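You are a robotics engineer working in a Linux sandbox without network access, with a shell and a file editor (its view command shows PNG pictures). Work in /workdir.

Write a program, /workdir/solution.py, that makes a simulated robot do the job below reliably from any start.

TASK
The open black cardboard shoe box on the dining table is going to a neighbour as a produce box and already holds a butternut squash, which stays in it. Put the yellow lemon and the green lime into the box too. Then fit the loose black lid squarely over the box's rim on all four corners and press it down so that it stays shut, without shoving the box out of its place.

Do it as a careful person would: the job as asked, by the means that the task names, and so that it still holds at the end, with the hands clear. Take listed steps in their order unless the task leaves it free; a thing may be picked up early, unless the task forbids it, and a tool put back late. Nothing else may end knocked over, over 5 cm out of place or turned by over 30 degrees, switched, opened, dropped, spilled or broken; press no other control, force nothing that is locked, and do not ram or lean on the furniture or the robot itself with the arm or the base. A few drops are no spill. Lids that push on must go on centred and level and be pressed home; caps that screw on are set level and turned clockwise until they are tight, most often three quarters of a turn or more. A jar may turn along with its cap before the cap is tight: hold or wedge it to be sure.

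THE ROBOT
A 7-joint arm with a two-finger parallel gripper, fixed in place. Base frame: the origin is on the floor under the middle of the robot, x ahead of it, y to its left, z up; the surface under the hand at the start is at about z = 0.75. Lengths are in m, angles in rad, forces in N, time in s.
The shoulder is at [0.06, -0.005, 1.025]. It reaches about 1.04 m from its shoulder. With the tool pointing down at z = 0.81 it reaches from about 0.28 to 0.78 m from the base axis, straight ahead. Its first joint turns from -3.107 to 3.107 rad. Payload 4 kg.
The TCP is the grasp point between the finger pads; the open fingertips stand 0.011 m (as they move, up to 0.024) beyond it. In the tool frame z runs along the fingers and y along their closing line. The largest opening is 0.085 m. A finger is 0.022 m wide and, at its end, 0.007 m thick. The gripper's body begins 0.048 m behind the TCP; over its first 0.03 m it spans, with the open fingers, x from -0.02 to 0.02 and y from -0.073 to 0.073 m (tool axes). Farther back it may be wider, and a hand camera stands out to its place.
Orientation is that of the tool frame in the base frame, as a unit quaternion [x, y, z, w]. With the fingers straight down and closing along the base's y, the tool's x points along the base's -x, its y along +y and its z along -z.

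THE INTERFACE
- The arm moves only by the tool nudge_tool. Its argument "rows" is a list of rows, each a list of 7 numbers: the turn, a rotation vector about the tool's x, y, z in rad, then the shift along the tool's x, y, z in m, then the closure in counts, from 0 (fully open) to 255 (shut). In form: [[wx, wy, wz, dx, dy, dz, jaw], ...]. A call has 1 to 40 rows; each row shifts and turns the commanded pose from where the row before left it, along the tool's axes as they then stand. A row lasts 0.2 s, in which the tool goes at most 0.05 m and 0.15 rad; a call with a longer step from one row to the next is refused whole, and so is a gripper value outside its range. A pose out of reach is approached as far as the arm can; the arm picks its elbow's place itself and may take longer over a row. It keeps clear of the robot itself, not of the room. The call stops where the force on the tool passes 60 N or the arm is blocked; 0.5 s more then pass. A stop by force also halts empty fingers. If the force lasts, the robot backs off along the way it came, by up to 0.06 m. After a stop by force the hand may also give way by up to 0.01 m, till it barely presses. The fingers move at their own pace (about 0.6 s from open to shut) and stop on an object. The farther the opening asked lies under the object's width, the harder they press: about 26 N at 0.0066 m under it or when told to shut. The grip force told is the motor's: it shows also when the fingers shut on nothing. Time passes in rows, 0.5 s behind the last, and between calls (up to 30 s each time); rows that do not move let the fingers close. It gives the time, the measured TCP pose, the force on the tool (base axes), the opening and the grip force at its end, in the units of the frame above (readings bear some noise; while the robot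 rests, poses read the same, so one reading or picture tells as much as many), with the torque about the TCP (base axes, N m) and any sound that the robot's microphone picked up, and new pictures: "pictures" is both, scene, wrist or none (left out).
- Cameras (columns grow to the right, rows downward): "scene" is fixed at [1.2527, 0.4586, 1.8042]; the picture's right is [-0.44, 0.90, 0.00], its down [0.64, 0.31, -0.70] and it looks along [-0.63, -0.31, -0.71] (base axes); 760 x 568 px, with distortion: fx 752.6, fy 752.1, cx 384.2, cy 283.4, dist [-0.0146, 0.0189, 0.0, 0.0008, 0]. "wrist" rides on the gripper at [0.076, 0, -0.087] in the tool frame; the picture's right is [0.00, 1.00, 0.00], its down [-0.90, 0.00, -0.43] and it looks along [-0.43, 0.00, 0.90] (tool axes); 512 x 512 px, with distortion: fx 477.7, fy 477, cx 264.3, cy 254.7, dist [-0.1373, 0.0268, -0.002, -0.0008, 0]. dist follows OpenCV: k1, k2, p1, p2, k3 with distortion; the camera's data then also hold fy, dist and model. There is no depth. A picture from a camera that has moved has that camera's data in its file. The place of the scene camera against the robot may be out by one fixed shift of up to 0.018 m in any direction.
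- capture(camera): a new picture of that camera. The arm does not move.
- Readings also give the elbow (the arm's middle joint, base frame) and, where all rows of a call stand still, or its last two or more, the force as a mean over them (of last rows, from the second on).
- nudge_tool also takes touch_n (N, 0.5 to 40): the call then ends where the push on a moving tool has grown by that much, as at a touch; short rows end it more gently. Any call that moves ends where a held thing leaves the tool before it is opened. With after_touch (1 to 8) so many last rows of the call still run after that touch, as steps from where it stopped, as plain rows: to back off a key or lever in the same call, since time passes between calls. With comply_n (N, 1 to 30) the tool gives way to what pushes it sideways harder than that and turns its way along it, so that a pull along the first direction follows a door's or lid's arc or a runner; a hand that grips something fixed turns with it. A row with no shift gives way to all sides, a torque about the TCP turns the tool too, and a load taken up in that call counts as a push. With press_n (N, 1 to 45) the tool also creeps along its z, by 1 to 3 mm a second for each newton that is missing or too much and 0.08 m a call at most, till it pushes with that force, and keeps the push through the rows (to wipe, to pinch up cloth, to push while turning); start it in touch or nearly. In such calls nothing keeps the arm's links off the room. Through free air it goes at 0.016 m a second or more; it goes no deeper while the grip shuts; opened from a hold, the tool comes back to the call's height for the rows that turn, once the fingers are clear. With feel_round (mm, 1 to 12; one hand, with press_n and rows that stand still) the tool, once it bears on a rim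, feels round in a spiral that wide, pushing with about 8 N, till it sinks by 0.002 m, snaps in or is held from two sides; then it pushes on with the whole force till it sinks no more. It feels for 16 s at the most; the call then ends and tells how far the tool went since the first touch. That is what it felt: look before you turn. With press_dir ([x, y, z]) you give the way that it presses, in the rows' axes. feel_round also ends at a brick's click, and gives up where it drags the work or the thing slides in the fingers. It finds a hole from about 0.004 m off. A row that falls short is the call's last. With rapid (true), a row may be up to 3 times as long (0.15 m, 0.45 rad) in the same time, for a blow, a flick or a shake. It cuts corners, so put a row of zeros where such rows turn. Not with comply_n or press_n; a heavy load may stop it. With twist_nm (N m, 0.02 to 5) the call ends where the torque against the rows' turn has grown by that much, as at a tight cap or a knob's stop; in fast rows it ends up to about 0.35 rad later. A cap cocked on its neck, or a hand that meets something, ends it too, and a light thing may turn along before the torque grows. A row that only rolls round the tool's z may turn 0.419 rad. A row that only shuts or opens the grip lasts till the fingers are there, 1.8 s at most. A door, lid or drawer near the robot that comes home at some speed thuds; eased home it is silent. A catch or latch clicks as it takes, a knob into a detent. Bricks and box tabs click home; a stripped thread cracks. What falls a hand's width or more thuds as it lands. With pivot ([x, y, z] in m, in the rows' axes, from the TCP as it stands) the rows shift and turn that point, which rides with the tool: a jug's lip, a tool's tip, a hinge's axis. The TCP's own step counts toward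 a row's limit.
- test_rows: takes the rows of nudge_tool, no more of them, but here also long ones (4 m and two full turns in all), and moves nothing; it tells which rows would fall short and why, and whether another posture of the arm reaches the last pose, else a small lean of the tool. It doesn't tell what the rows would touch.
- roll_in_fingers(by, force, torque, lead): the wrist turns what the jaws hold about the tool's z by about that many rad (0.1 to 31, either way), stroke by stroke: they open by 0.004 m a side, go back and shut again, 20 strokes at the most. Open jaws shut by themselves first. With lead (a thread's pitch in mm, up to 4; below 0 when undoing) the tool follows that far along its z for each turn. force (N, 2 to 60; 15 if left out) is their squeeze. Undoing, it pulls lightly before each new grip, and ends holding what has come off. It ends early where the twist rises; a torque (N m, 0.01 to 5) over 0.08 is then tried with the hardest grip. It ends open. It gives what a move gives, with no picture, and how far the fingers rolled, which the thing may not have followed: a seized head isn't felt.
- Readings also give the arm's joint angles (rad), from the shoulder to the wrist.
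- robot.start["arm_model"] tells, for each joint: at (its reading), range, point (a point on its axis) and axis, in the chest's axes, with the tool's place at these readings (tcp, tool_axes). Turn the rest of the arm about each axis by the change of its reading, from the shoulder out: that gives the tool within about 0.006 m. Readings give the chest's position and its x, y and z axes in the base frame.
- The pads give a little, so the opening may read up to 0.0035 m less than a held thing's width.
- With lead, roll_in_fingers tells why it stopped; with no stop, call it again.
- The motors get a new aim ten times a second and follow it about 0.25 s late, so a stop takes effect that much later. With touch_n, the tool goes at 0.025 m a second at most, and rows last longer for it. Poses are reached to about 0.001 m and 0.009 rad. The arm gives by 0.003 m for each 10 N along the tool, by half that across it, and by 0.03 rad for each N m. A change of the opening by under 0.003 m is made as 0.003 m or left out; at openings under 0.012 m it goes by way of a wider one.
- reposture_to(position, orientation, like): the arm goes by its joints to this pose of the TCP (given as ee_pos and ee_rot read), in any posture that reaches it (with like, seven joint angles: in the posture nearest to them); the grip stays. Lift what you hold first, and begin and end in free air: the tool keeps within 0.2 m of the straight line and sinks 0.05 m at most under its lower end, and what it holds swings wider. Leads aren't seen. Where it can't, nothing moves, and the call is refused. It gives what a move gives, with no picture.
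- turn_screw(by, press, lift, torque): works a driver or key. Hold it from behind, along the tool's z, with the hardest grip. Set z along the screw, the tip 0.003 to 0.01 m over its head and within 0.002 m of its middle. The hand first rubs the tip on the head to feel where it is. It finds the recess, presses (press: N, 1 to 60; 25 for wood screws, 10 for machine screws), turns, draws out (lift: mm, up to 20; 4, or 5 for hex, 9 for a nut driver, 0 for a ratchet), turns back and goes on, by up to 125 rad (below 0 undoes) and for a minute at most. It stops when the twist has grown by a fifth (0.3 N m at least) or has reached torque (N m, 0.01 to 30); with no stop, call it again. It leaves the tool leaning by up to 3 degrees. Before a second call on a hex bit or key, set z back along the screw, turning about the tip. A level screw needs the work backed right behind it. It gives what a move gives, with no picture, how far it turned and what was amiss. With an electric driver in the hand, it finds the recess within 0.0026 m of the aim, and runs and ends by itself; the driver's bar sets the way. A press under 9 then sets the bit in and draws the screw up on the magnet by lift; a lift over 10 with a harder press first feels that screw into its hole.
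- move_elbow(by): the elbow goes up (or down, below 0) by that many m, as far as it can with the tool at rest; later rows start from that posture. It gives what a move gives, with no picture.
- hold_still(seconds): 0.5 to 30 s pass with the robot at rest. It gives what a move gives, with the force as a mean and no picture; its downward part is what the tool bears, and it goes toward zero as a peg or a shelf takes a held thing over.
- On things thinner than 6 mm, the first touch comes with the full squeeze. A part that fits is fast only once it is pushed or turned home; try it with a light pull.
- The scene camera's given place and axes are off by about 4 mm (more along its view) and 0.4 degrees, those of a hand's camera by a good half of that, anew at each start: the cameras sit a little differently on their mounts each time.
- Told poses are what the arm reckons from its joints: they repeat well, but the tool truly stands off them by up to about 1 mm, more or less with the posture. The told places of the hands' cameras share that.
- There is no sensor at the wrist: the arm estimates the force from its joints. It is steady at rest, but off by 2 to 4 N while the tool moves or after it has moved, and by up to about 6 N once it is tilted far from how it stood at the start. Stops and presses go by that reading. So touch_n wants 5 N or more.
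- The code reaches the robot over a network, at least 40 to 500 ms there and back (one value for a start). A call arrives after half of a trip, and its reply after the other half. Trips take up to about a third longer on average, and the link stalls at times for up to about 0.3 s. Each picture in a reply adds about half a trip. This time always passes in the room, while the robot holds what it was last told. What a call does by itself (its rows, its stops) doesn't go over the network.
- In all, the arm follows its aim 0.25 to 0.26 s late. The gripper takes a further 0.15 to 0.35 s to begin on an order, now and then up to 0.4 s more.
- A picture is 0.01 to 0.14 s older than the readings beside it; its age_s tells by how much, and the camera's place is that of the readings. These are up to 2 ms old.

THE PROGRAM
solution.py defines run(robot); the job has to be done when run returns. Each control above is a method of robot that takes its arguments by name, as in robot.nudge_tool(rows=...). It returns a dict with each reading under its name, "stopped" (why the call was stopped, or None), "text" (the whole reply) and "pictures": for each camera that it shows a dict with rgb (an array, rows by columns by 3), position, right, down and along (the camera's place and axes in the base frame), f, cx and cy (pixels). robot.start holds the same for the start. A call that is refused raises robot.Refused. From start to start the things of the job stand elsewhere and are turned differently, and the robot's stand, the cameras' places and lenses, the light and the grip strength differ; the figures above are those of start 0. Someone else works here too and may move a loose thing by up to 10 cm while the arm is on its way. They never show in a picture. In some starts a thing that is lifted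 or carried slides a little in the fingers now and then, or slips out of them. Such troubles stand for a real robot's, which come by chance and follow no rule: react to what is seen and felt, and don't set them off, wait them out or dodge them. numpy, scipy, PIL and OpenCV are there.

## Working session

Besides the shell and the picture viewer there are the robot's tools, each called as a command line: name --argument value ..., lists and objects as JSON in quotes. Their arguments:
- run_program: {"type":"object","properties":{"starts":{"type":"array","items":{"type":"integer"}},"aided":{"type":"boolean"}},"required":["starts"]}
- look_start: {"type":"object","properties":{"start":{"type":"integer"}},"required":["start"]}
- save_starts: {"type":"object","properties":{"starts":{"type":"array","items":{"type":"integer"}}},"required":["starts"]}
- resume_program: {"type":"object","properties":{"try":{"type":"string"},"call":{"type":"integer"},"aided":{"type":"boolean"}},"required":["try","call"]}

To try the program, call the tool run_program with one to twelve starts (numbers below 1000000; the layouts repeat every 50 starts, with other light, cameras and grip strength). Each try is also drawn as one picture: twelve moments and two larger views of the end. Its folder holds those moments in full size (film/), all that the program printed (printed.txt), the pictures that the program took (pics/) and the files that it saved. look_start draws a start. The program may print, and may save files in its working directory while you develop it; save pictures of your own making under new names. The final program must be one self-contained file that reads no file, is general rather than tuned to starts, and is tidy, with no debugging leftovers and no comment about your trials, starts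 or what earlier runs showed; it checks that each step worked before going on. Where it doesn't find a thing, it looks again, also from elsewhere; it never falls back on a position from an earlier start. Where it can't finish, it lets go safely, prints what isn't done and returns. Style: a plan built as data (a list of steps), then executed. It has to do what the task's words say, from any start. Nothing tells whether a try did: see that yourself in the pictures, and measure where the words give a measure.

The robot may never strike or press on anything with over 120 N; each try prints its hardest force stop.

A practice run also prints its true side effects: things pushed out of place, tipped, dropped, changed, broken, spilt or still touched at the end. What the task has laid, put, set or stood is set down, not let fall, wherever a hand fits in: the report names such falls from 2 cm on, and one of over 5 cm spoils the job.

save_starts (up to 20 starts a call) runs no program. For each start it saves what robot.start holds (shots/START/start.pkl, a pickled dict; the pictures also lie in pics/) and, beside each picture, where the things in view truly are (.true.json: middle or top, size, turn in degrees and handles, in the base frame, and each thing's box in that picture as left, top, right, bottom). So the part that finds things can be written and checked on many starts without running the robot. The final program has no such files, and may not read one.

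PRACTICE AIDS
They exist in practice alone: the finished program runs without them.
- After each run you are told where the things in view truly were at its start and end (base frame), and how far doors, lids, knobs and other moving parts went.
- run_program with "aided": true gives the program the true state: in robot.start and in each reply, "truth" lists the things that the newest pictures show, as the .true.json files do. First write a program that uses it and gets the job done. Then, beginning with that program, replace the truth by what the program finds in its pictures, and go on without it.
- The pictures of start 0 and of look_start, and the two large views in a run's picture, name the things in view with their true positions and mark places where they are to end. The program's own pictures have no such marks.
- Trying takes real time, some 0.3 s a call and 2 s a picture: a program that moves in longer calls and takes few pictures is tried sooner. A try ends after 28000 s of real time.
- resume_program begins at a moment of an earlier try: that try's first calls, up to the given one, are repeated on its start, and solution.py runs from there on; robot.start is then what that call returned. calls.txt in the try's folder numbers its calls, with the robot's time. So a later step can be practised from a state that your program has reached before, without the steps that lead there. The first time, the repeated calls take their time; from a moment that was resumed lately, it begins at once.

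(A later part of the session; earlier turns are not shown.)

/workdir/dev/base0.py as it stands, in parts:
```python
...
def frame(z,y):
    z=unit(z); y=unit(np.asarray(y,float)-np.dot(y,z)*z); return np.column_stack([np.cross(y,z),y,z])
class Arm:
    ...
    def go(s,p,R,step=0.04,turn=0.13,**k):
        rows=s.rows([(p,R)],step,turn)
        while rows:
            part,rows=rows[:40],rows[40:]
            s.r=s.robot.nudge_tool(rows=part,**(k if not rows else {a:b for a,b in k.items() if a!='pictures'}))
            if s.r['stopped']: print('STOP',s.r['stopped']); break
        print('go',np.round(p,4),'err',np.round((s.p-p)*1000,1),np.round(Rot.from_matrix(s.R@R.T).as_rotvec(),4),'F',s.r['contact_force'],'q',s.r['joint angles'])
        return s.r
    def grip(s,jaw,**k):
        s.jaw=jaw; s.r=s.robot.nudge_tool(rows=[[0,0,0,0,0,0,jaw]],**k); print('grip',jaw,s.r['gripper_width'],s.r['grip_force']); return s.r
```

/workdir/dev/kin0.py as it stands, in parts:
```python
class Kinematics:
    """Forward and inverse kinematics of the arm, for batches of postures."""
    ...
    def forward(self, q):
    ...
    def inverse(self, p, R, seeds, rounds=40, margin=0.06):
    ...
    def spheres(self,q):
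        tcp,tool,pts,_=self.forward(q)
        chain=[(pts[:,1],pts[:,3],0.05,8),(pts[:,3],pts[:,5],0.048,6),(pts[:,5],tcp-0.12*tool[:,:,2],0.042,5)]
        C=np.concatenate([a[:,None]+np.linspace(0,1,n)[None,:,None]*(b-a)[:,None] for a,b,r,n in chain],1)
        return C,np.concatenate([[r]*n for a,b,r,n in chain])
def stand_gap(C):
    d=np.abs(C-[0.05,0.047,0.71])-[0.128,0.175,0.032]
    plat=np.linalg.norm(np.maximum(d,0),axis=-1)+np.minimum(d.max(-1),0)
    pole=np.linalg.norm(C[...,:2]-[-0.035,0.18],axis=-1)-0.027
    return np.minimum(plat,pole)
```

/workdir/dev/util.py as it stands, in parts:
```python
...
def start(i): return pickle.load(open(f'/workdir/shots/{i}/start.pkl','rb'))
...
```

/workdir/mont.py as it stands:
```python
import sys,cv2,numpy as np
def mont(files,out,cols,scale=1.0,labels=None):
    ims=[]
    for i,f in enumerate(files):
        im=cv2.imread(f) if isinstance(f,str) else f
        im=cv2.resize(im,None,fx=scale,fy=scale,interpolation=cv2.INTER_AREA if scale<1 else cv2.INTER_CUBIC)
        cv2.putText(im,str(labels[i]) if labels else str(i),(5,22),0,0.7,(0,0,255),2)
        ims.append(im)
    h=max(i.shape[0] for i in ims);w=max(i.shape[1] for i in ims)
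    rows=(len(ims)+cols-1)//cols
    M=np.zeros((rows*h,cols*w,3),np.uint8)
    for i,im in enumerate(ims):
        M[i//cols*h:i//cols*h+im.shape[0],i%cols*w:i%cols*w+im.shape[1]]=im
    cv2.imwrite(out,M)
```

View /workdir/v/a.png

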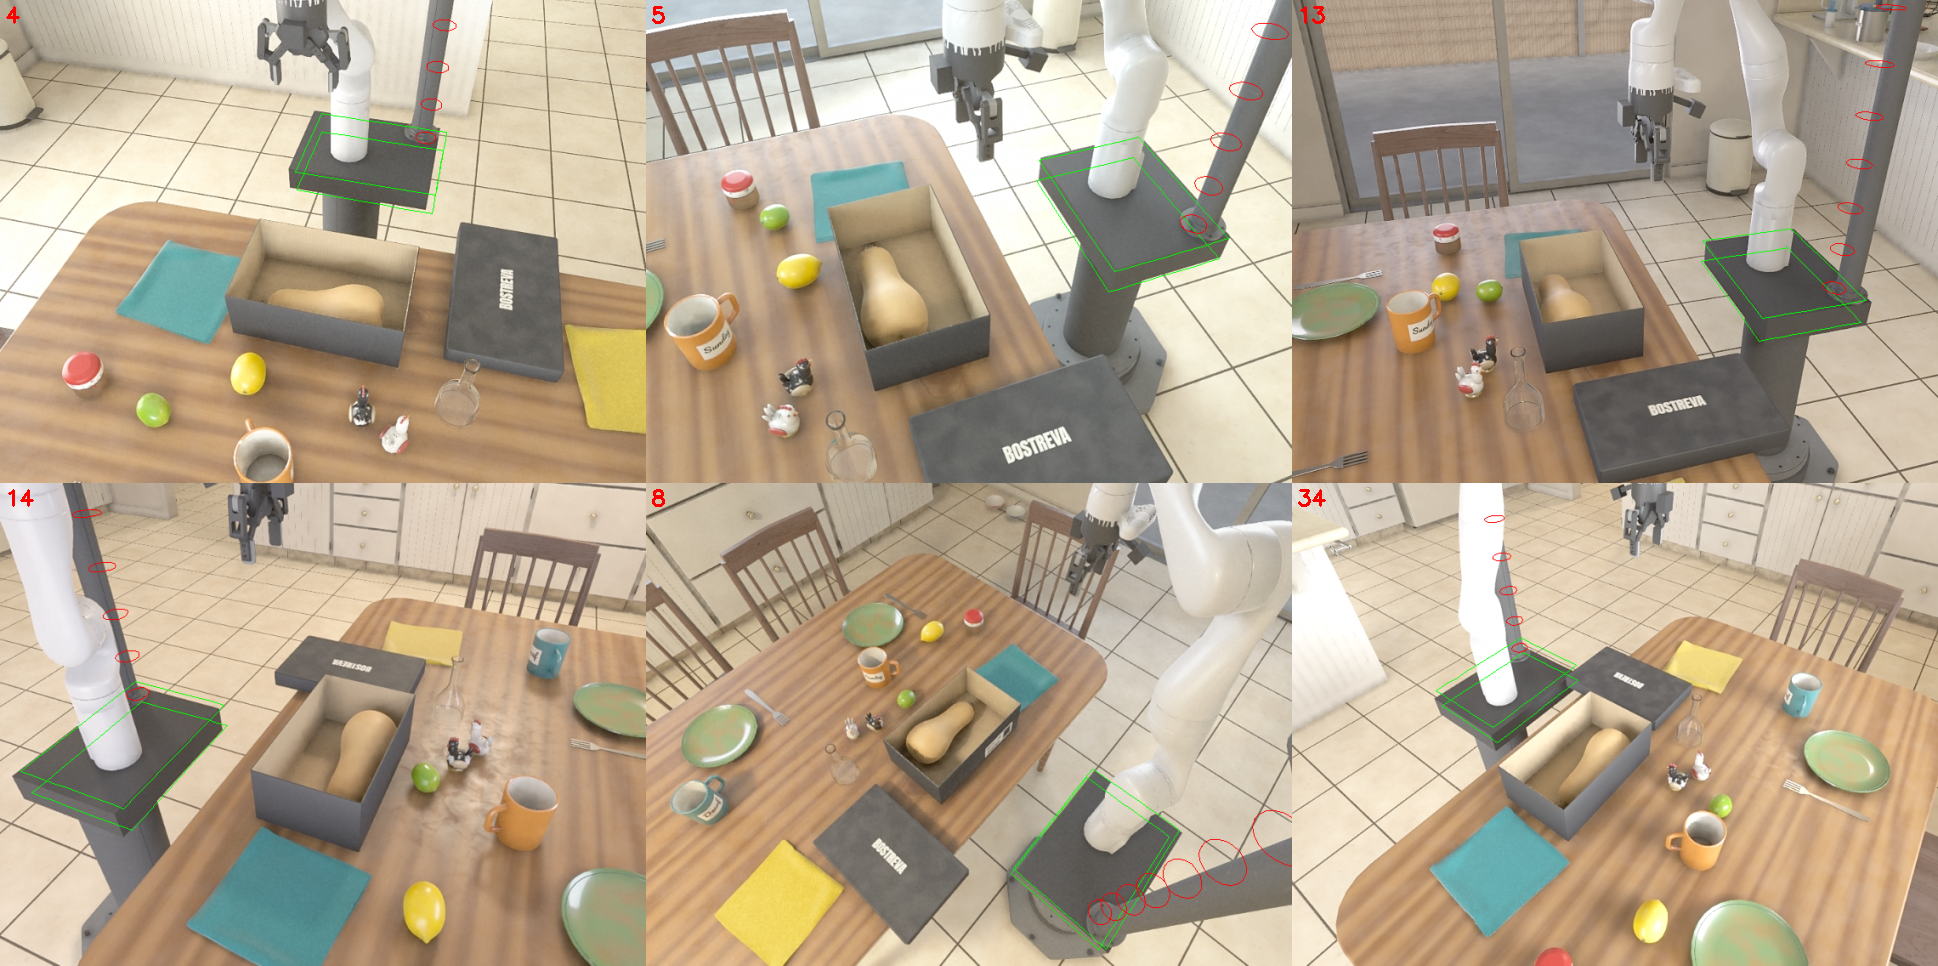

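```bash
cd /workdir; sed -i 's/\[0.05,0.047,0.71\])-\[0.128,0.175,0.032\]/[0.045,0.05,0.71])-[0.127,0.172,0.032]/; s/\[-0.035,0.18\],axis=-1)-0.027/[-0.045,0.175],axis=-1)-0.025/' dev/kin0.py
cat > dev/t1.py <<'E'
import sys; sys.path.insert(0,'dev')
from util import *
exec(open('dev/base0.py').read()); exec(open('dev/kin0.py').read())
K=Kinematics(start(6))
rng=np.random.default_rng(0)
seeds=rng.uniform(K.low,K.high,(500,7))
def best(p,R,bx,front=True):
    q,ok=K.inverse(p,R,seeds,margin=0.02); q=q[ok]
    if not len(q): return -1,None
    C,r=K.spheres(q); g=(stand_gap(C)-r).min(1)
    tab=np.where(C[:,:14,0]+r[:14]>bx-0.19,C[:,:14,2]-r[:14]-0.80,1).min(1)
    g=np.minimum(g,tab); g=np.where(C[:,7,0]>-0.03,g,-1)
    sc=np.minimum(g,0.15*np.minimum(q-K.low,K.high-q)[:,[1,3,5]].min(1)); i=sc.argmax()
    return sc[i],q[i]
psis=[-30,-20,-10,0,10,20,30,45]
print(psis)
for bx,by in [(0.45,-0.09),(0.45,0.01),(0.45,0.11),(0.5,0.06),(0.5,0.16),(0.55,0.06),(0.55,0.16),(0.6,0.06),(0.6,0.16)]:
  for u in (0,0.06):
    out=[];o2=[];o3=[]
    for psi in psis:
        p=np.array([bx-0.26,by+0.33+u,0.768]); z=np.array([np.cos(np.radians(psi)),-np.sin(np.radians(psi)),0])
        R=frame(z,[0,0,1]); out.append(min(best(p-0.045*z,R,bx)[0],best(p,R,bx)[0]))
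        for o,a in ((o2,90),(o3,-90)):
            T=Rot.from_euler('z',a,degrees=True).as_matrix()
            pp=np.array([bx,by,0.89])+T@[-0.16,u,0]
            o.append(best(pp-0.03*T@z,T@R,bx)[0])
    f=lambda o:' '.join('%4.0f'%(1000*x) if x>-0.1 else '   .' for x in o)
    print(bx,by,u,'\tpick',f(out),'|+90',f(o2),'|-90',f(o3),flush=True)
E
time python3 dev/t1.py
```

```text
[-30, -20, -10, 0, 10, 20, 30, 45]
0.45 -0.09 0 	pick    .    .    .  -10    5   11   12   16 |+90    .    .    .    .    7   42   42  118 |-90   42   42   42   42   40    9    .    .
0.45 -0.09 0.06 	pick    .    .    .   -2    4    3    7    5 |+90    .    .    .    .   12   42   42   98 |-90   42   42   42   42   25    .    .    .
0.45 0.01 0 	pick    .    .    .   -2    2    3    2    . |+90    .    .    .   31   42   42   42   99 |-90   42   42   42   20    .    .    .    .
0.45 0.01 0.06 	pick    .    .   -4   -2   -2    .    .    . |+90    .    .    9   36   42   42   42   90 |-90   42   42   42    6    .    .    .    .
0.45 0.11 0 	pick    .   -3   -1   -2    .    .    .    . |+90    .   19   42   42   42   42   42   56 |-90   42   34    .    .    .    .    .    .
0.45 0.11 0.06 	pick    4    4    3   -2    .    .    .    . |+90    9   33   42   42   42   42   42   45 |-90   42   29    .    .    .    .    .    .
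0.5 0.06 0 	pick  -29    6   10   11   12   10    7    . |+90    .    .   12   42   42   42   42   88 |-90   42   42   19    .    .    .    .    .
0.5 0.06 0.06 	pick    8   11   12   11    9    4   -5    . |+90    .    .   27   42   42   42   42   75 |-90   42   42    .    .    .    .    .    .
0.5 0.16 0 	pick   13   10   14    9    7    2    .    . |+90    .   27   42   42   42   42   42   50 |-90   42    .    .    .    .    .    .    .
0.5 0.16 0.06 	pick   21   18   15   12    5    .    .    . |+90   16   42   42   42   42   42   42   35 |-90   35    .    .    .    .    .    .    .
0.55 0.06 0 	pick  -26    6   20   22   21   22   19    6 |+90    .    .    .   37   42   42   42  101 |-90   42   42    4    .    .    .    .    .
0.55 0.06 0.06 	pick    9   22   24   23   19   17    9    . |+90    .    .   15   42   42   42   42   86 |-90   42   41    .    .    .    .    .    .
0.55 0.16 0 	pick   24   26   26   23   20   14    4    . |+90    .    5   42   42   42   42   42   66 |-90   37    .    .    .    .    .    .    .
0.55 0.16 0.06 	pick   31   30   26   23   17    8    .    . |+90    .   30   42   42   42   42   42   48 |-90    5    .    .    .    .    .    .    .
0.6 0.06 0 	pick  -22    6   33   35   35   34   28   16 |+90    .    .    .   17   42   42   42  117 |-90   42   42    .    .    .    .    .    .
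0.6 0.06 0.06 	pick    9   32   35   33   33   29   22    . |+90    .    .    .   40   42   42   42   99 |-90   42    .    .    .    .    .    .    .
0.6 0.16 0 	pick   34   36   37   32   31   25   16    . |+90    .    .   26   42   42   42   42   83 |-90   18    .    .    .    .    .    .    .
0.6 0.16 0.06 	pick   42   42   39   35   29   20    .    . |+90    .   10   42   42   42   42   42   63 |-90    .    .    .    .    .    .    .    .
real	0m43.338s
user	0m42.708s
sys	0m0.098s
```

```bash
cd /workdir; cat > dev/plan0.py <<'E'
def Rz(a): return Rot.from_euler('z',a).as_matrix()
class Planner:
    def __init__(s,a):
        s.a=a; s.K=Kinematics(a.robot.start); s.rng=np.random.default_rng(0)
    @property
    def q(s): return np.array(s.a.r['joint angles'])
    def cost(s,q,edge):
        K=s.K; C,r=K.spheres(q); g=(stand_gap(C)-r).min(1)
        tab=np.where(C[:,:14,0]+r[:14]>edge,C[:,:14,2]-r[:14]-0.82,1).min(1)
        g=np.minimum(g,tab); g=np.where(C[:,7,0]>-0.03,g,-1)
        lim=np.minimum(q-K.low,K.high-q)
        return np.minimum(g,0.15*lim.min(1))
    def chain(s,poses,edge,q0=None):
        K=s.K; layers=[]; prev=None
        for p,R in poses:
            seeds=s.rng.uniform(K.low,K.high,(400 if prev is None else 100,7))
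            if prev is not None:
                pick=prev[s.rng.permutation(len(prev))[:300]]
                seeds=np.vstack([seeds,pick,pick+s.rng.normal(0,0.15,pick.shape)])
            q,ok=K.inverse(p,R,seeds,margin=0.02); q=q[ok]; g=s.cost(q,edge); q,g=q[g>-0.01],g[g>-0.01]
            node=3*np.exp(-g/0.015)
            if prev is None:
                tot=node+(0 if q0 is None else 0.1*np.abs(q-q0).sum(1)); back=None
            else:
                D=np.abs(q[:,None]-prev[None]); T=(D**2).sum(2)+100*(D.max(2)>0.6)+tot[None]
                back=T.argmin(1); tot=T.min(1)+node
                keep=np.argsort(tot)[:400]; q,g,back,tot=q[keep],g[keep],back[keep],tot[keep]
            layers.append((q,back,g)); prev=q
        i=tot.argmin(); print('chain cost',tot[i]); out=[]
        for q,back,g in layers[::-1]:
            out.append((q[i],g[i])); i=back[i] if back is not None else None
        for q,g in out[::-1]: print(np.round(q,2),round(g,3))
        return [q for q,g in out[::-1]]
    def to(s,q,pose=None):
        p,R,_,_=s.K.forward(q); p,R=pose or (p[0],R[0])
        s.a.r=s.a.robot.reposture_to(position=[float(x) for x in p],orientation=[float(x) for x in Rot.from_matrix(R).as_quat()],like=[float(x) for x in q])
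        print('rep t=%.1f'%s.a.r['time_s'],np.round(s.q-q,2),np.round((s.a.p-p)*1000,1),s.a.r['stopped'],s.a.r['contact_force'],s.a.r['gripper_width'])
    def joints(s,q,step=0.6):
        q0=s.q; n=int(np.ceil(np.abs(q-q0).max()/step))
        for t in np.linspace(0,1,n+1)[1:]: s.to(q0+t*(q-q0))
def swing(p0,R0,p1,R1,n,z):
    "level swing round the shoulder"
    S=np.array([0.06,0,0]); out=[]
    w0,w1=p0-0.31*R0[:,2]-S,p1-0.31*R1[:,2]-S
    a0,a1=np.arctan2(w0[1],w0[0]),np.arctan2(w1[1],w1[0]); r0,r1=np.hypot(*w0[:2]),np.hypot(*w1[:2])
    w=Rot.from_matrix(R1@R0.T).as_rotvec()
    for t in np.linspace(0,1,n+1)[1:]:
        R=Rot.from_rotvec(t*w).as_matrix()@R0; a=a0+t*(a1-a0); r=r0+t*(r1-r0)
        out.append((S+[r*np.cos(a),r*np.sin(a),w0[2]+t*(w1[2]-w0[2])]+0.31*R[:,2],R))
    return out
E
cat dev/base0.py dev/kin0.py dev/plan0.py > solution.py; cat >> solution.py <<'E'
def run(robot):
    a=Arm(robot); P=Planner(a); bx,by=0.6,0.16; UP=np.array([0,0,1.])
    R=frame([1,0,0],[0,0,-1]); z=R[:,2]
    g=np.array([bx-0.1-0.1595-0.008,by+0.33,0.768])
    T=Rz(np.pi/2); over=np.array([bx,by-0.1595-0.008,0.99])
    poses=[(g-0.04*z+0.2*UP,R),(g-0.04*z+0.1*UP,R),(g-0.04*z,R),(g,R),(g+0.1*UP,R),(g+0.222*UP,R)]+swing(g+0.222*UP,R,over,T@R,12,0)+[(over-0.09*UP,T@R)]
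    qs=P.chain(poses,bx-0.19,P.q)
    P.joints(qs[0]); P.to(qs[1]); P.to(qs[2],poses[2])
    a.go(*poses[2],pictures='both')
    a.go(g,R,step=0.01); a.go(g,R,pictures='both')
    a.grip(255,pictures='both')
    a.go(g+0.03*UP,R,step=0.005,pictures='both')
    for q,ps in list(zip(qs,poses))[4:-1]: P.to(q,ps)
    print(a.go(over,T@R,pictures='both')['text'])
    a.go(over-0.08*UP,T@R,step=0.01,pictures='both')
E
cat > dev/fake.py <<'E'
import sys; sys.path.insert(0,'dev')
from util import *
E
echo ok
```

```text
ok
```

run_program --starts '[15]' --aided true

```text
start 15: the program crashed; ended at 31 s after 17 calls; force stops 0; side effects: shoe box/cap is still touched; picture: runs/005_start15/film.png
truly, at the start (base frame, m): lemon middle [0.79, 0.045, 0.778], turned -84.0 degrees; shoe box middle [0.6, 0.16, 0.808], turned -90.0 degrees; lime middle [0.772, 0.185, 0.773], turned -75.0 degrees; butternut squash middle [0.635, 0.158, 0.804], turned -90.0 degrees; box lid middle [0.5, 0.49, 0.768], turned 180.0 degrees
truly, at the end (base frame, m): lemon middle [0.79, 0.045, 0.778], turned -84.0 degrees; shoe box middle [0.6, 0.16, 0.808], turned -90.0 degrees; lime middle [0.772, 0.185, 0.773], turned -75.0 degrees; box lid middle [0.798, 0.667, 0.992], turned -150.0 degrees; bud vase middle [0.75, 0.42, 0.825], turned 180.0 degrees; mug middle [0.936, 0.695, 0.798], turned -70.0 degrees; hen shaker middle [0.83, 0.33, 0.784], turned -120.0 degrees; hen shaker middle [0.8, 0.27, 0.784], turned -80.0 degrees; butternut squash middle [0.635, 0.158, 0.804], turned -90.0 degrees
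None [0.0, 2.8, -0.5] 0.0852
rep t=8.8 [ 0.01 -0.    0.02  0.   -0.01 -0.01  0.  ] [-0.7  0.1  0.1] None [0.1, -0.7, -0.6] 0.0852
rep t=10.4 [ 0.01 -0.    0.02 -0.   -0.01 -0.02 -0.  ] [-0.1  0.5 -0.3] None [1.0, -0.7, 0.3] 0.0852
rep t=11.9 [ 0.02 -0.    0.03  0.   -0.03 -0.02 -0.  ] [-0.3 -0.4  0.1] None [-0.3, 0.2, 0.1] 0.0852
go [0.2925 0.49   0.768 ] err [ 0.5  0.7 -0.5] [0. 0. 0.] F [0.1, 0.4, -0.2] q [1.611, 1.473, -0.18, 1.426, 1.557, 1.758, 1.81]
go [0.3325 0.49   0.768 ] err [ 0.1 -0.7  0.8] [-0.    -0.002 -0.002] F [0.0, 0.5, -1.2] q [1.555, 1.463, -0.141, 1.449, 1.604, 1.709, 1.803]
go [0.3325 0.49   0.768 ] err [ 0.  -0.2 -0.3] [0.004 0.008 0.   ] F [-0.1, 1.1, 0.5] q [1.553, 1.461, -0.145, 1.45, 1.604, 1.703, 1.801]
grip 255 0.0356 40.0
go [0.3325 0.49   0.798 ] err [ 0.   1.  -0.5] [-0.004  0.     0.   ] F [0.3, 1.5, -1.5] q [1.553, 1.396, -0.143, 1.497, 1.599, 1.709, 1.827]
rep t=21.8 [ 0.02 -0.    0.03  0.   -0.02 -0.02  0.  ] [ 0.5 -0.5  0.2] None [-0.5, 0.7, -0.7] 0.0356
rep t=23.4 [ 0.01 -0.    0.01  0.   -0.01 -0.01 -0.  ] [-0.2  0.1  0.3] None [-0.5, -1.6, -1.5] 0.0356
rep t=25.2 [ 0.02 -0.    0.03  0.   -0.01 -0.02 -0.01] [-0.  -0.4  0.2] None [-0.1, -0.7, -2.1] 0.0356
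rep t=26.8 [ 0.02 -0.    0.03 -0.   -0.02 -0.02 -0.01] [ 0.3  0.5 -0.5] None [0.0, -0.5, -1.5] 0.0356
rep t=28.6 [-0.01 -0.   -0.01  0.    0.   -0.    0.  ] [ 0.3  0.1 -0.3] None [0.3, -2.3, -0.4] 0.0356
rep t=30.5 [ 0.01  0.    0.02  0.   -0.   -0.   -0.01] [-0.1 -0.5 -0.5] None [-1.3, -2.2, -1.8] 0.0356
Traceback (most recent call last):
  File "solution.py", line 139, in run
    for q,ps in list(zip(qs,poses))[4:-1]: P.to(q,ps)
                                           ~~~~^^^^^^
  File "solution.py", line 112, in to
    s.a.r=s.a.robot.reposture_to(position=[float(x) for x in p],orientation=[float(x) for x in Rot.from_matrix(R).as_quat()],like=[float(x) for x in q])
          ~~~~~~~~~~~~~~~~~~~~~~^^^^^^^^^^^^^^^^^^^^^^^^^^^^^^^^^^^^^^^^^^^^^^^^^^^^^^^^^^^^^^^^^^^^^^^^^^^^^^^^^^^^^^^^^^^^^^^^^^^^^^^^^^^^^^^^^^^^^^^^
Refused: it found no way there; nothing moved
```

```bash
cd /workdir; head -32 runs/005_start15/printed.txt
```

```text
chain cost 121.71099797600755
[ 1.59  1.03 -0.22  1.66  1.53  1.8   2.02] 0.035
[ 1.59  1.25 -0.22  1.58  1.55  1.79  1.88] 0.032
[ 1.58  1.48 -0.24  1.43  1.6   1.81  1.81] 0.034
[ 1.53  1.47 -0.19  1.44  1.64  1.75  1.81] 0.043
[ 1.52  1.24 -0.19  1.6   1.61  1.75  1.88] 0.044
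[ 1.52  0.97 -0.19  1.69  1.59  1.74  2.06] 0.045
[ 1.36  0.98 -0.17  1.65  1.86  1.57  2.11] 0.07
[ 1.21  0.99 -0.13  1.6   2.1   1.37  2.09] 0.093
[ 1.06  1.   -0.07  1.56  2.37  1.18  2.01] 0.103
[ 0.9   1.01 -0.03  1.52  2.67  1.02  1.85] 0.057
[ 0.18  1.79 -1.75  1.45  0.14 -0.94  0.18] 0.061
[ 0.    1.72 -1.64  1.4   0.09 -0.61  0.07] 0.072
[-0.16  1.7  -1.62  1.35  0.06 -0.27  0.08] 0.075
[-0.33  1.68 -1.6   1.3   0.04  0.08  0.08] 0.078
[-0.49  1.66 -1.57  1.25  0.03  0.42  0.07] 0.08
[-0.65  1.65 -1.55  1.2   0.02  0.76  0.07] 0.082
[-0.81  1.64 -1.53  1.14  0.01  1.11  0.07] 0.084
[-0.97  1.63 -1.52  1.08  0.02  1.45  0.08] 0.086
[-0.95  1.76 -1.46  1.02  0.09  1.48  0.19] 0.032
rep t=4.1 [ 0.    0.    0.01 -0.   -0.   -0.    0.  ] [-0.3  0.4 -0.2] None [1.9, 0.9, 0.9] 0.0852
rep t=6.5 [ 0.02 -0.    0.03 -0.   -0.01 -0.01  0.01] [-0.5  0.5  0.1] None [0.0, 2.8, -0.5] 0.0852
rep t=8.8 [ 0.01 -0.    0.02  0.   -0.01 -0.01  0.  ] [-0.7  0.1  0.1] None [0.1, -0.7, -0.6] 0.0852
rep t=10.4 [ 0.01 -0.    0.02 -0.   -0.01 -0.02 -0.  ] [-0.1  0.5 -0.3] None [1.0, -0.7, 0.3] 0.0852
rep t=11.9 [ 0.02 -0.    0.03  0.   -0.03 -0.02 -0.  ] [-0.3 -0.4  0.1] None [-0.3, 0.2, 0.1] 0.0852
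go [0.2925 0.49   0.768 ] err [ 0.5  0.7 -0.5] [0. 0. 0.] F [0.1, 0.4, -0.2] q [1.611, 1.473, -0.18, 1.426, 1.557, 1.758, 1.81]
go [0.3325 0.49   0.768 ] err [ 0.1 -0.7  0.8] [-0.    -0.002 -0.002] F [0.0, 0.5, -1.2] q [1.555, 1.463, -0.141, 1.449, 1.604, 1.709, 1.803]
go [0.3325 0.49   0.768 ] err [ 0.  -0.2 -0.3] [0.004 0.008 0.   ] F [-0.1, 1.1, 0.5] q [1.553, 1.461, -0.145, 1.45, 1.604, 1.703, 1.801]
grip 255 0.0356 40.0
go [0.3325 0.49   0.798 ] err [ 0.   1.  -0.5] [-0.004  0.     0.   ] F [0.3, 1.5, -1.5] q [1.553, 1.396, -0.143, 1.497, 1.599, 1.709, 1.827]
rep t=21.8 [ 0.02 -0.    0.03  0.   -0.02 -0.02  0.  ] [ 0.5 -0.5  0.2] None [-0.5, 0.7, -0.7] 0.0356
rep t=23.4 [ 0.01 -0.    0.01  0.   -0.01 -0.01 -0.  ] [-0.2  0.1  0.3] None [-0.5, -1.6, -1.5] 0.0356
```

View /workdir/runs/005_start15/film.png

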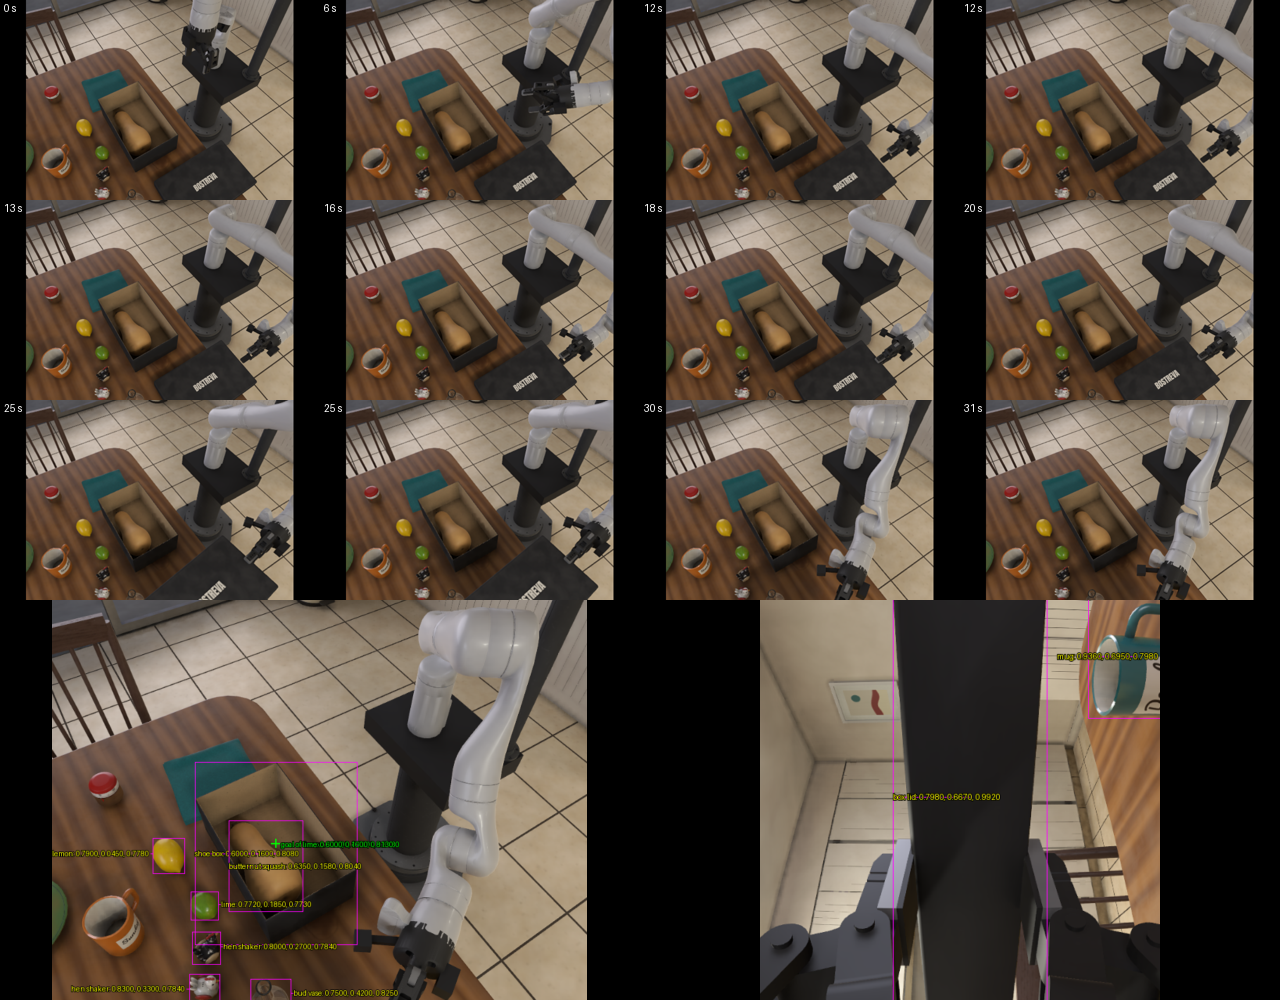

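```bash
cd /workdir; python3 - <<'E'
s=open('dev/plan0.py').read()
s=s.replace("keep=np.argsort(tot)[:400];","o=np.argsort(tot); o=o[tot[o]<100]; keep=o[np.unique(np.round(q[o]/0.15),axis=0,return_index=True)[1]];")
s=s.replace("[:300]]","[:500]]")
open('dev/plan0.py','w').write(s)
t=open('solution.py').read(); run=t[t.index('def run('):]
open('solution.py','w').write(open('dev/base0.py').read()+open('dev/kin0.py').read()+s+run)
E
```

```text
(no output)
```

run_program --starts '[15]' --aided true

```text
start 15: the program ran to its end; ended at 59 s after 30 calls; force stops 0; side effects: shoe box/cap is still touched; picture: runs/006_start15/film.png
truly, at the start (base frame, m): lemon middle [0.79, 0.045, 0.778], turned -84.0 degrees; shoe box middle [0.6, 0.16, 0.808], turned -90.0 degrees; lime middle [0.772, 0.185, 0.773], turned -75.0 degrees; butternut squash middle [0.635, 0.158, 0.804], turned -90.0 degrees; box lid middle [0.5, 0.49, 0.768], turned 180.0 degrees
truly, at the end (base frame, m): lemon middle [0.79, 0.045, 0.778], turned -84.0 degrees; shoe box middle [0.6, 0.16, 0.808], turned -90.0 degrees; lime middle [0.772, 0.185, 0.773], turned -75.0 degrees; box lid middle [0.603, 0.164, 0.91], turned -90.0 degrees; napkin middle [0.62, -0.121, 0.752], its own corners [[0.73, -0.029, 0.751], [0.723, -0.028, 0.752], [0.725, -0.036, 0.753], [0.727, -0.039, 0.754]], 26% lying open; butternut squash middle [0.635, 0.158, 0.804], turned -90.0 degrees; dial middle [0.85, -0.2, 0.798], turned to 0.0 degrees (shut 0.0, open 355.0); kitchen timer middle [0.85, -0.2, 0.767], turned 150.0 degrees; hen shaker middle [0.8, 0.27, 0.784], turned -80.0 degrees; mug middle [0.918, 0.139, 0.798], turned -140.0 degrees; hen shaker middle [0.83, 0.33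, 0.784], turned -120.0 degrees
truly, parts that move: dial turns from 0 (shut) to 355 (open) degrees: 0 at the start, 0 to 0 on the way, 0 at the end
] F [-0.5, -1.4, -1.0] q [1.534, 1.473, -0.173, 1.443, -1.513, -1.74, -1.337]
go [0.3325 0.49   0.768 ] err [-0.3  0.9  0.8] [-0.005  0.007 -0.001] F [0.7, -0.9, -1.2] q [1.532, 1.464, -0.178, 1.447, -1.513, -1.733, -1.328]
grip 255 0.0356 39.4
go [0.3325 0.49   0.798 ] err [-0.4 -0.5 -0.2] [ 0.006  0.    -0.002] F [1.0, 0.2, -2.2] q [1.531, 1.401, -0.18, 1.501, -1.52, -1.742, -1.33]
rep t=31.2 [-0.01  0.   -0.01  0.    0.01 -0.01 -0.  ] [ 0.  -0.2  0.7] None [-0.6, 0.6, -1.9] 0.0356
rep t=32.8 [ 0.  0. -0.  0.  0. -0. -0.] [ 0.  -0.2 -0.3] None [2.0, 0.6, -0.1] 0.0356
rep t=34.5 [ 0.   -0.    0.01 -0.   -0.01  0.01  0.01] [0.8 0.  0.4] None [-1.1, 1.0, -1.4] 0.0356
rep t=36.2 [-0. -0. -0.  0.  0.  0. -0.] [ 0.  -0.3  0.6] None [-0.3, -1.0, -1.6] 0.0356
rep t=37.9 [-0.  0. -0.  0.  0. -0. -0.] [ 0.5  0.  -0.5] None [-0.7, -0.2, -0.8] 0.0356
rep t=39.8 [-0.01  0.   -0.02 -0.    0.   -0.01  0.01] [ 0.4  0.  -0.5] None [0.3, 0.3, 0.2] 0.0356
rep t=41.8 [-0.02  0.   -0.03 -0.   -0.   -0.    0.03] [ 0.8 -0.2 -0.5] None [-1.8, 0.4, -0.9] 0.0356
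rep t=43.9 [ 0.01  0.    0.02 -0.   -0.   -0.01 -0.02] [-0.  -0.2 -0.8] None [0.5, -1.1, -0.7] 0.0356
rep t=46.0 [-0.02  0.   -0.03  0.    0.01  0.01  0.02] [-0.1 -0.3 -0.4] None [-1.5, -2.8, -0.3] 0.0356
rep t=48.0 [-0.02  0.01 -0.04 -0.    0.02  0.02  0.01] [ 0.6 -0.1 -0.6] None [-0.1, -0.9, -1.1] 0.0356
rep t=49.8 [-0.01  0.   -0.02 -0.    0.01  0.01  0.01] [-0.2  0.1 -0.1] None [-1.5, -1.1, -1.4] 0.0356
rep t=51.7 [ 0.   -0.    0.01  0.   -0.01 -0.01  0.  ] [0.2 0.3 0.4] None [-0.3, 1.2, 0.5] 0.0356
rep t=53.5 [ 0.02 -0.01  0.04 -0.   -0.03 -0.02  0.01] [ 0.5 -0.3 -0.2] None [-0.2, -0.3, -0.4] 0.0356
rep t=55.2 [ 0.02 -0.02  0.07  0.   -0.05 -0.03  0.02] [-0.4 -0.8 -0.1] None [0.0, 0.9, 0.4] 0.0356
go [ 0.6    -0.0075  0.99  ] err [0.1 1.  0.4] [-0.0028  0.0014  0.0014] F [0.5, 0.5, 0.2] q [-0.717, 1.211, -0.436, 1.098, 2.227, -1.758, -2.492]
time_s: 56.1
ee_pos: [0.6001, -0.0065, 0.9904]
ee_rot: [0.708, 0.0, -0.001, -0.706]
contact_force: [0.5, 0.5, 0.2]
torque: [0.08, 0.12, 0.16]
gripper_width: 0.0356
grip_force: 39.8
joint angles: [-0.717, 1.211, -0.436, 1.098, 2.227, -1.758, -2.492]
elbow: [0.352, -0.2631, 1.175]
joints allow a turn about the tool's z of: [0.698, -5.934]
chest position: [-0.0, 0.0, 1.0248]
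chest axes: [[1.0, 0.0, 0.0], [0.0, 1.0, 0.0], [0.0, 0.0, 1.0]]
go [ 0.6    -0.0075  0.91  ] err [ 0.7  0.6 -0.4] [-0.      0.0014  0.0014] F [-2.2, -0.5, 1.2] q [-0.7, 1.354, -0.405, 1.044, 2.267, -1.74, -2.4]
```

```bash
cd /workdir; ls runs/006_start15/pics/*.png | tr '\n' ' '; python3 -c "
from mont import *
import glob
f=sorted(glob.glob('runs/006_start15/pics/*wrist.png'))[1:]; g=sorted(glob.glob('runs/006_start15/pics/*scene.png'))
G=lambda x:(255*(cv2.imread(x)/255.)**0.6).astype(np.uint8)
mont([G(x) for x in (f[0],f[1],f[2],f[-1])]+[G(g[-1])[:512,100:612],G(g[3])[56:,248:]],'v/a.png',3,1)
"
```

```text
runs/006_start15/pics/000_scene.png runs/006_start15/pics/000_wrist.png runs/006_start15/pics/013_scene.png runs/006_start15/pics/013_wrist.png runs/006_start15/pics/015_scene.png runs/006_start15/pics/015_wrist.png runs/006_start15/pics/016_scene.png runs/006_start15/pics/016_wrist.png runs/006_start15/pics/017_scene.png runs/006_start15/pics/017_wrist.png runs/006_start15/pics/036_scene.png runs/006_start15/pics/036_wrist.png runs/006_start15/pics/037_scene.png runs/006_start15/pics/037_wrist.png 
```

View /workdir/v/a.png

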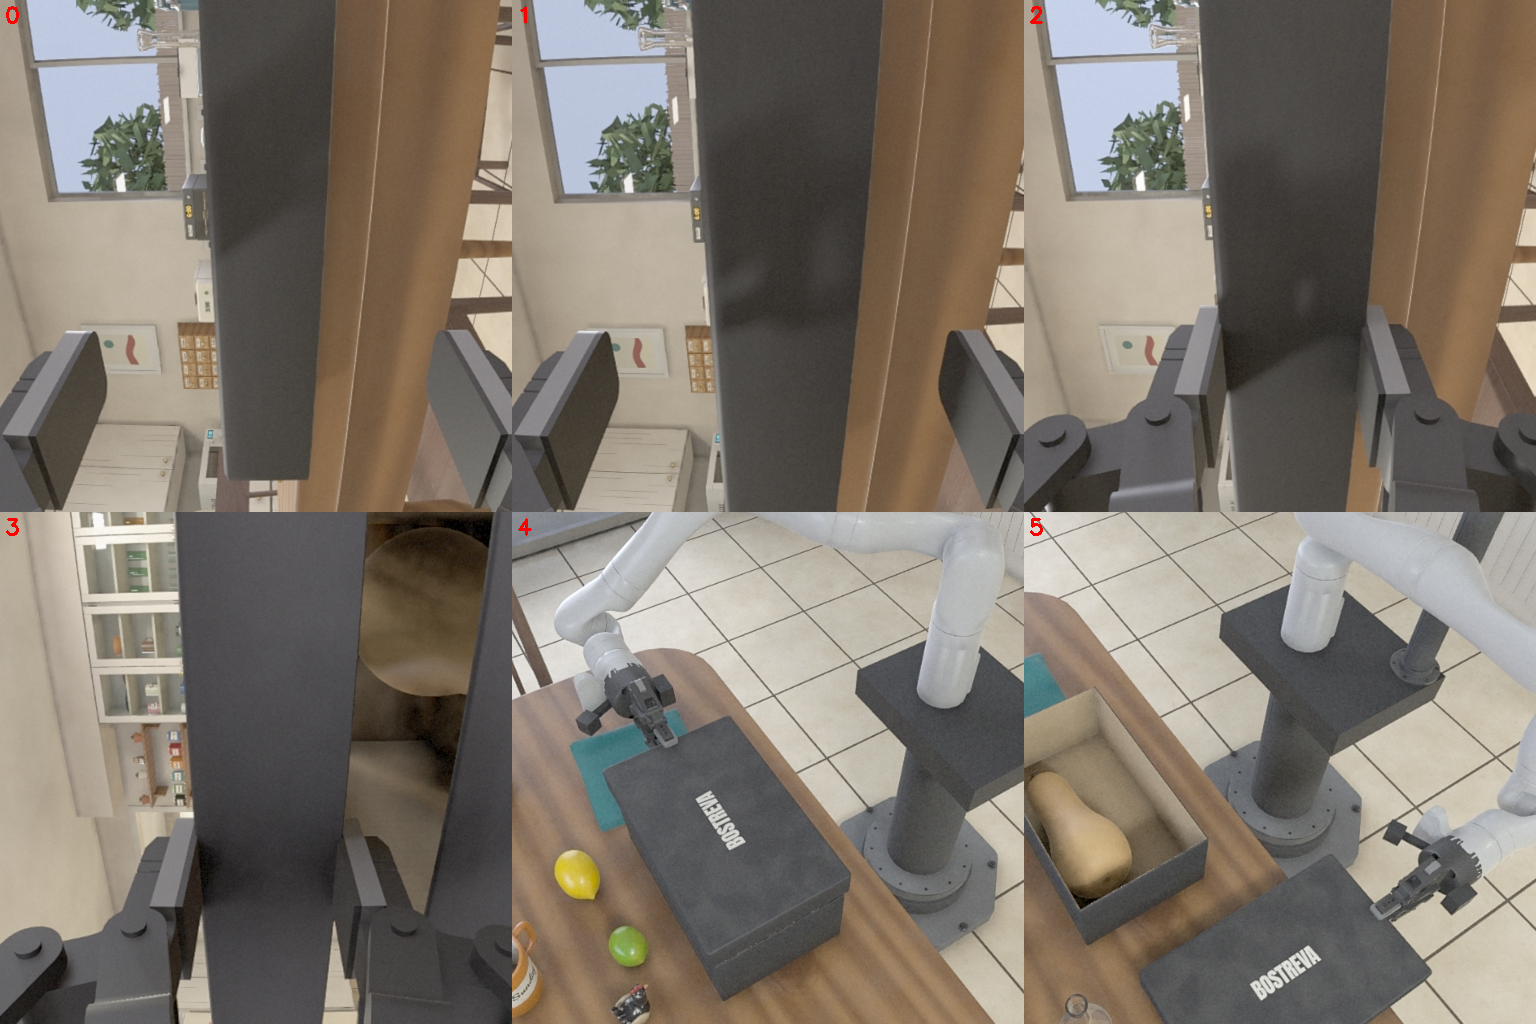

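```bash
cd /workdir; cat dev/base0.py > solution.py; cat >> solution.py <<'E'
def show(r):
    t=r.get('truth'); t=t['things'] if isinstance(t,dict) else t
    print('   ',[(x['name'],x['centre'],x.get('yaw'),x.get('tilt'),x.get('size')) for x in t or [] if 'box' in x['name']], r.get('sound'), r['torque'])
def run(robot):
    a=Arm(robot); a.jaw=255
    # lid frame: x lateral(base x), y along, z up, origin at the far skirt's inner bottom edge middle
    L0=np.array([0.603,0.164+0.1565,0.892]); p0,R0=a.p,a.R
    def pose(pos,pitch,roll):
        T=Rot.from_euler('xy',[-np.radians(pitch),np.radians(roll)]).as_matrix()
        return np.array(pos)+T@(p0-L0),T@R0
    far=0.16+0.1555
    def go(pos,pitch,roll,**k):
        r=a.go(*pose(pos,pitch,roll),step=0.004,turn=0.02,pictures='both',**k); show(r)
    go([0.607,far+0.007,0.89],6,6)
    go([0.607,far+0.007,0.860],6,6)
    go([0.599,far-0.000,0.860],6,6)
    go([0.600,far,0.852],6,0)
    go([0.600,far,0.835],8,0)
    a.jaw=140
    r=a.go(a.p+[0,0,0.001],a.R,pictures='both'); show(r)
    r=a.go(a.p-0.03*a.R[:,2],a.R,step=0.002,pictures='both'); show(r); print(r['text'])
E
```

```text
(no output)
```

resume_program --try "006_start15" --call 30 --aided true

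```text
start 15: the program ran to its end; ended at 76 s after 7 calls; force stops 0; side effects: none; picture: runs/007_start15/film.png
truly, at the start (base frame, m): lemon middle [0.79, 0.045, 0.778], turned -84.0 degrees; shoe box middle [0.6, 0.16, 0.808], turned -90.0 degrees; lime middle [0.772, 0.185, 0.773], turned -75.0 degrees; butternut squash middle [0.635, 0.158, 0.804], turned -90.0 degrees; box lid middle [0.5, 0.49, 0.768], turned 180.0 degrees
truly, at the end (base frame, m): lemon middle [0.79, 0.045, 0.778], turned -84.0 degrees; shoe box middle [0.6, 0.16, 0.808], turned -90.0 degrees; lime middle [0.772, 0.185, 0.773], turned -75.0 degrees; napkin middle [0.62, -0.121, 0.752], its own corners [[0.73, -0.029, 0.751], [0.723, -0.028, 0.752], [0.725, -0.036, 0.753], [0.727, -0.039, 0.754]], 26% lying open; box lid middle [0.6, 0.165, 0.867], turned -90.0 degrees; dial middle [0.85, -0.2, 0.798], turned to 0.0 degrees (shut 0.0, open 355.0); kitchen timer middle [0.85, -0.2, 0.767], turned 150.0 degrees; hen shaker middle [0.8, 0.27, 0.784], turned -80.0 degrees; mug middle [0.918, 0.139, 0.798], turned -140.0 degrees
truly, parts that move: dial turns from 0 (shut) to 355 (open) degrees: 0 at the start, 0 to 0 on the way, 0 at the end
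, 2.255, -1.721, -2.555]
    [('shoe box', [0.6, 0.16, 0.808], -90.0, 0, [0.311, 0.191, 0.116]), ('box lid', [0.611, 0.168, 0.925], -90.0, 8, [0.319, 0.199, 0.036])] None [-0.11, 0.15, 0.1]
go [ 0.6099 -0.0014  0.9118] err [-0.1 -0.8 -0.4] [-0.0013 -0.004   0.0048] F [1.3, -2.0, 0.4] q [-0.661, 1.299, -0.365, 1.028, 2.285, -1.712, -2.527]
    [('shoe box', [0.6, 0.16, 0.808], -90.0, 0, [0.311, 0.191, 0.116]), ('box lid', [0.61, 0.168, 0.894], -89.0, 8, [0.319, 0.199, 0.036])] None [0.12, 0.25, 0.32]
go [ 0.6019 -0.0084  0.9118] err [0.3 1.1 0.6] [-0.0016  0.0013 -0.0011] F [2.1, 1.2, 1.7] q [-0.675, 1.285, -0.356, 1.058, 2.286, -1.71, -2.517]
    [('shoe box', [0.6, 0.16, 0.808], -90.0, 0, [0.311, 0.191, 0.116]), ('box lid', [0.603, 0.163, 0.894], -90.0, 9, [0.319, 0.199, 0.036])] None [-0.19, 0.12, 0.19]
go [ 0.5975 -0.0084  0.9038] err [-0.2 -0.  -0.9] [-0.      0.0013 -0.0014] F [1.9, 1.1, 1.6] q [-0.693, 1.292, -0.367, 1.086, 2.3, -1.688, -2.388]
    [('shoe box', [0.6, 0.16, 0.808], -90.0, 0, [0.311, 0.191, 0.116]), ('box lid', [0.6, 0.161, 0.885], -90.0, 6, [0.319, 0.199, 0.036])] None [-0.32, 0.26, 0.28]
go [ 0.5975 -0.0063  0.8981] err [ 0.2 -0.6  0.9] [ 0.0023  0.0012 -0.0014] F [0.3, -0.2, 1.2] q [-0.684, 1.278, -0.354, 1.094, 2.307, -1.669, -2.386]
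    [('shoe box', [0.6, 0.16, 0.808], -90.0, 0, [0.311, 0.191, 0.116]), ('box lid', [0.6, 0.162, 0.876], -90.0, 8, [0.319, 0.199, 0.036])] None [-0.03, 0.13, 0.11]
go [ 0.5977 -0.0069  0.9   ] err [-0.1 -0.2 -0.4] [-0.      0.0028 -0.0002] F [-0.3, -0.4, 1.3] q [-0.684, 1.276, -0.354, 1.094, 2.307, -1.67, -2.388]
    [('shoe box', [0.6, 0.16, 0.808], -90.0, 0, [0.311, 0.191, 0.116]), ('box lid', [0.6, 0.163, 0.874], -90.0, 8, [0.319, 0.199, 0.036])] None [-0.07, 0.16, 0.12]
go [ 0.5976 -0.0368  0.9037] err [0.5 0.3 0.2] [0. 0. 0.] F [-0.8, -1.1, 1.9] q [-0.714, 1.299, -0.356, 1.012, 2.328, -1.735, -2.424]
    [('shoe box', [0.6, 0.16, 0.808], -90.0, 0, [0.311, 0.191, 0.116]), ('box lid', [0.6, 0.165, 0.867], -90.0, 6, [0.319, 0.199, 0.036])] None [-0.09, 0.27, 0.06]
time_s: 75.6
ee_pos: [0.5981, -0.0365, 0.9039]
ee_rot: [0.754, -0.002, -0.002, -0.657]
contact_force: [-0.8, -1.1, 1.9]
torque: [-0.09, 0.27, 0.06]
gripper_width: 0.0384
grip_force: 0.1
joint angles: [-0.714, 1.299, -0.356, 1.012, 2.328, -1.735, -2.424]
elbow: [0.362, -0.269, 1.1401]
joints allow a turn about the tool's z of: [0.698, -5.76]
chest position: [-0.0, 0.0, 1.0248]
chest axes: [[1.0, 0.0, 0.0], [0.0, 1.0, 0.0], [0.0, 0.0, 1.0]]
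```

```bash
cd /workdir; python3 -c "
from mont import *
import glob
f=sorted(glob.glob('runs/007_start15/pics/*wrist.png')); g=sorted(glob.glob('runs/007_start15/pics/*scene.png'))
G=lambda x:(255*(cv2.imread(x)/255.)**0.5).astype(np.uint8)
mont([G(x) for x in f[-3:]]+[cv2.resize(G(x)[170:511,160:501],(512,512)) for x in (g[-6],g[-3],g[-1])],'v/a.png',3,1)
"
```

```text
(no output)
```

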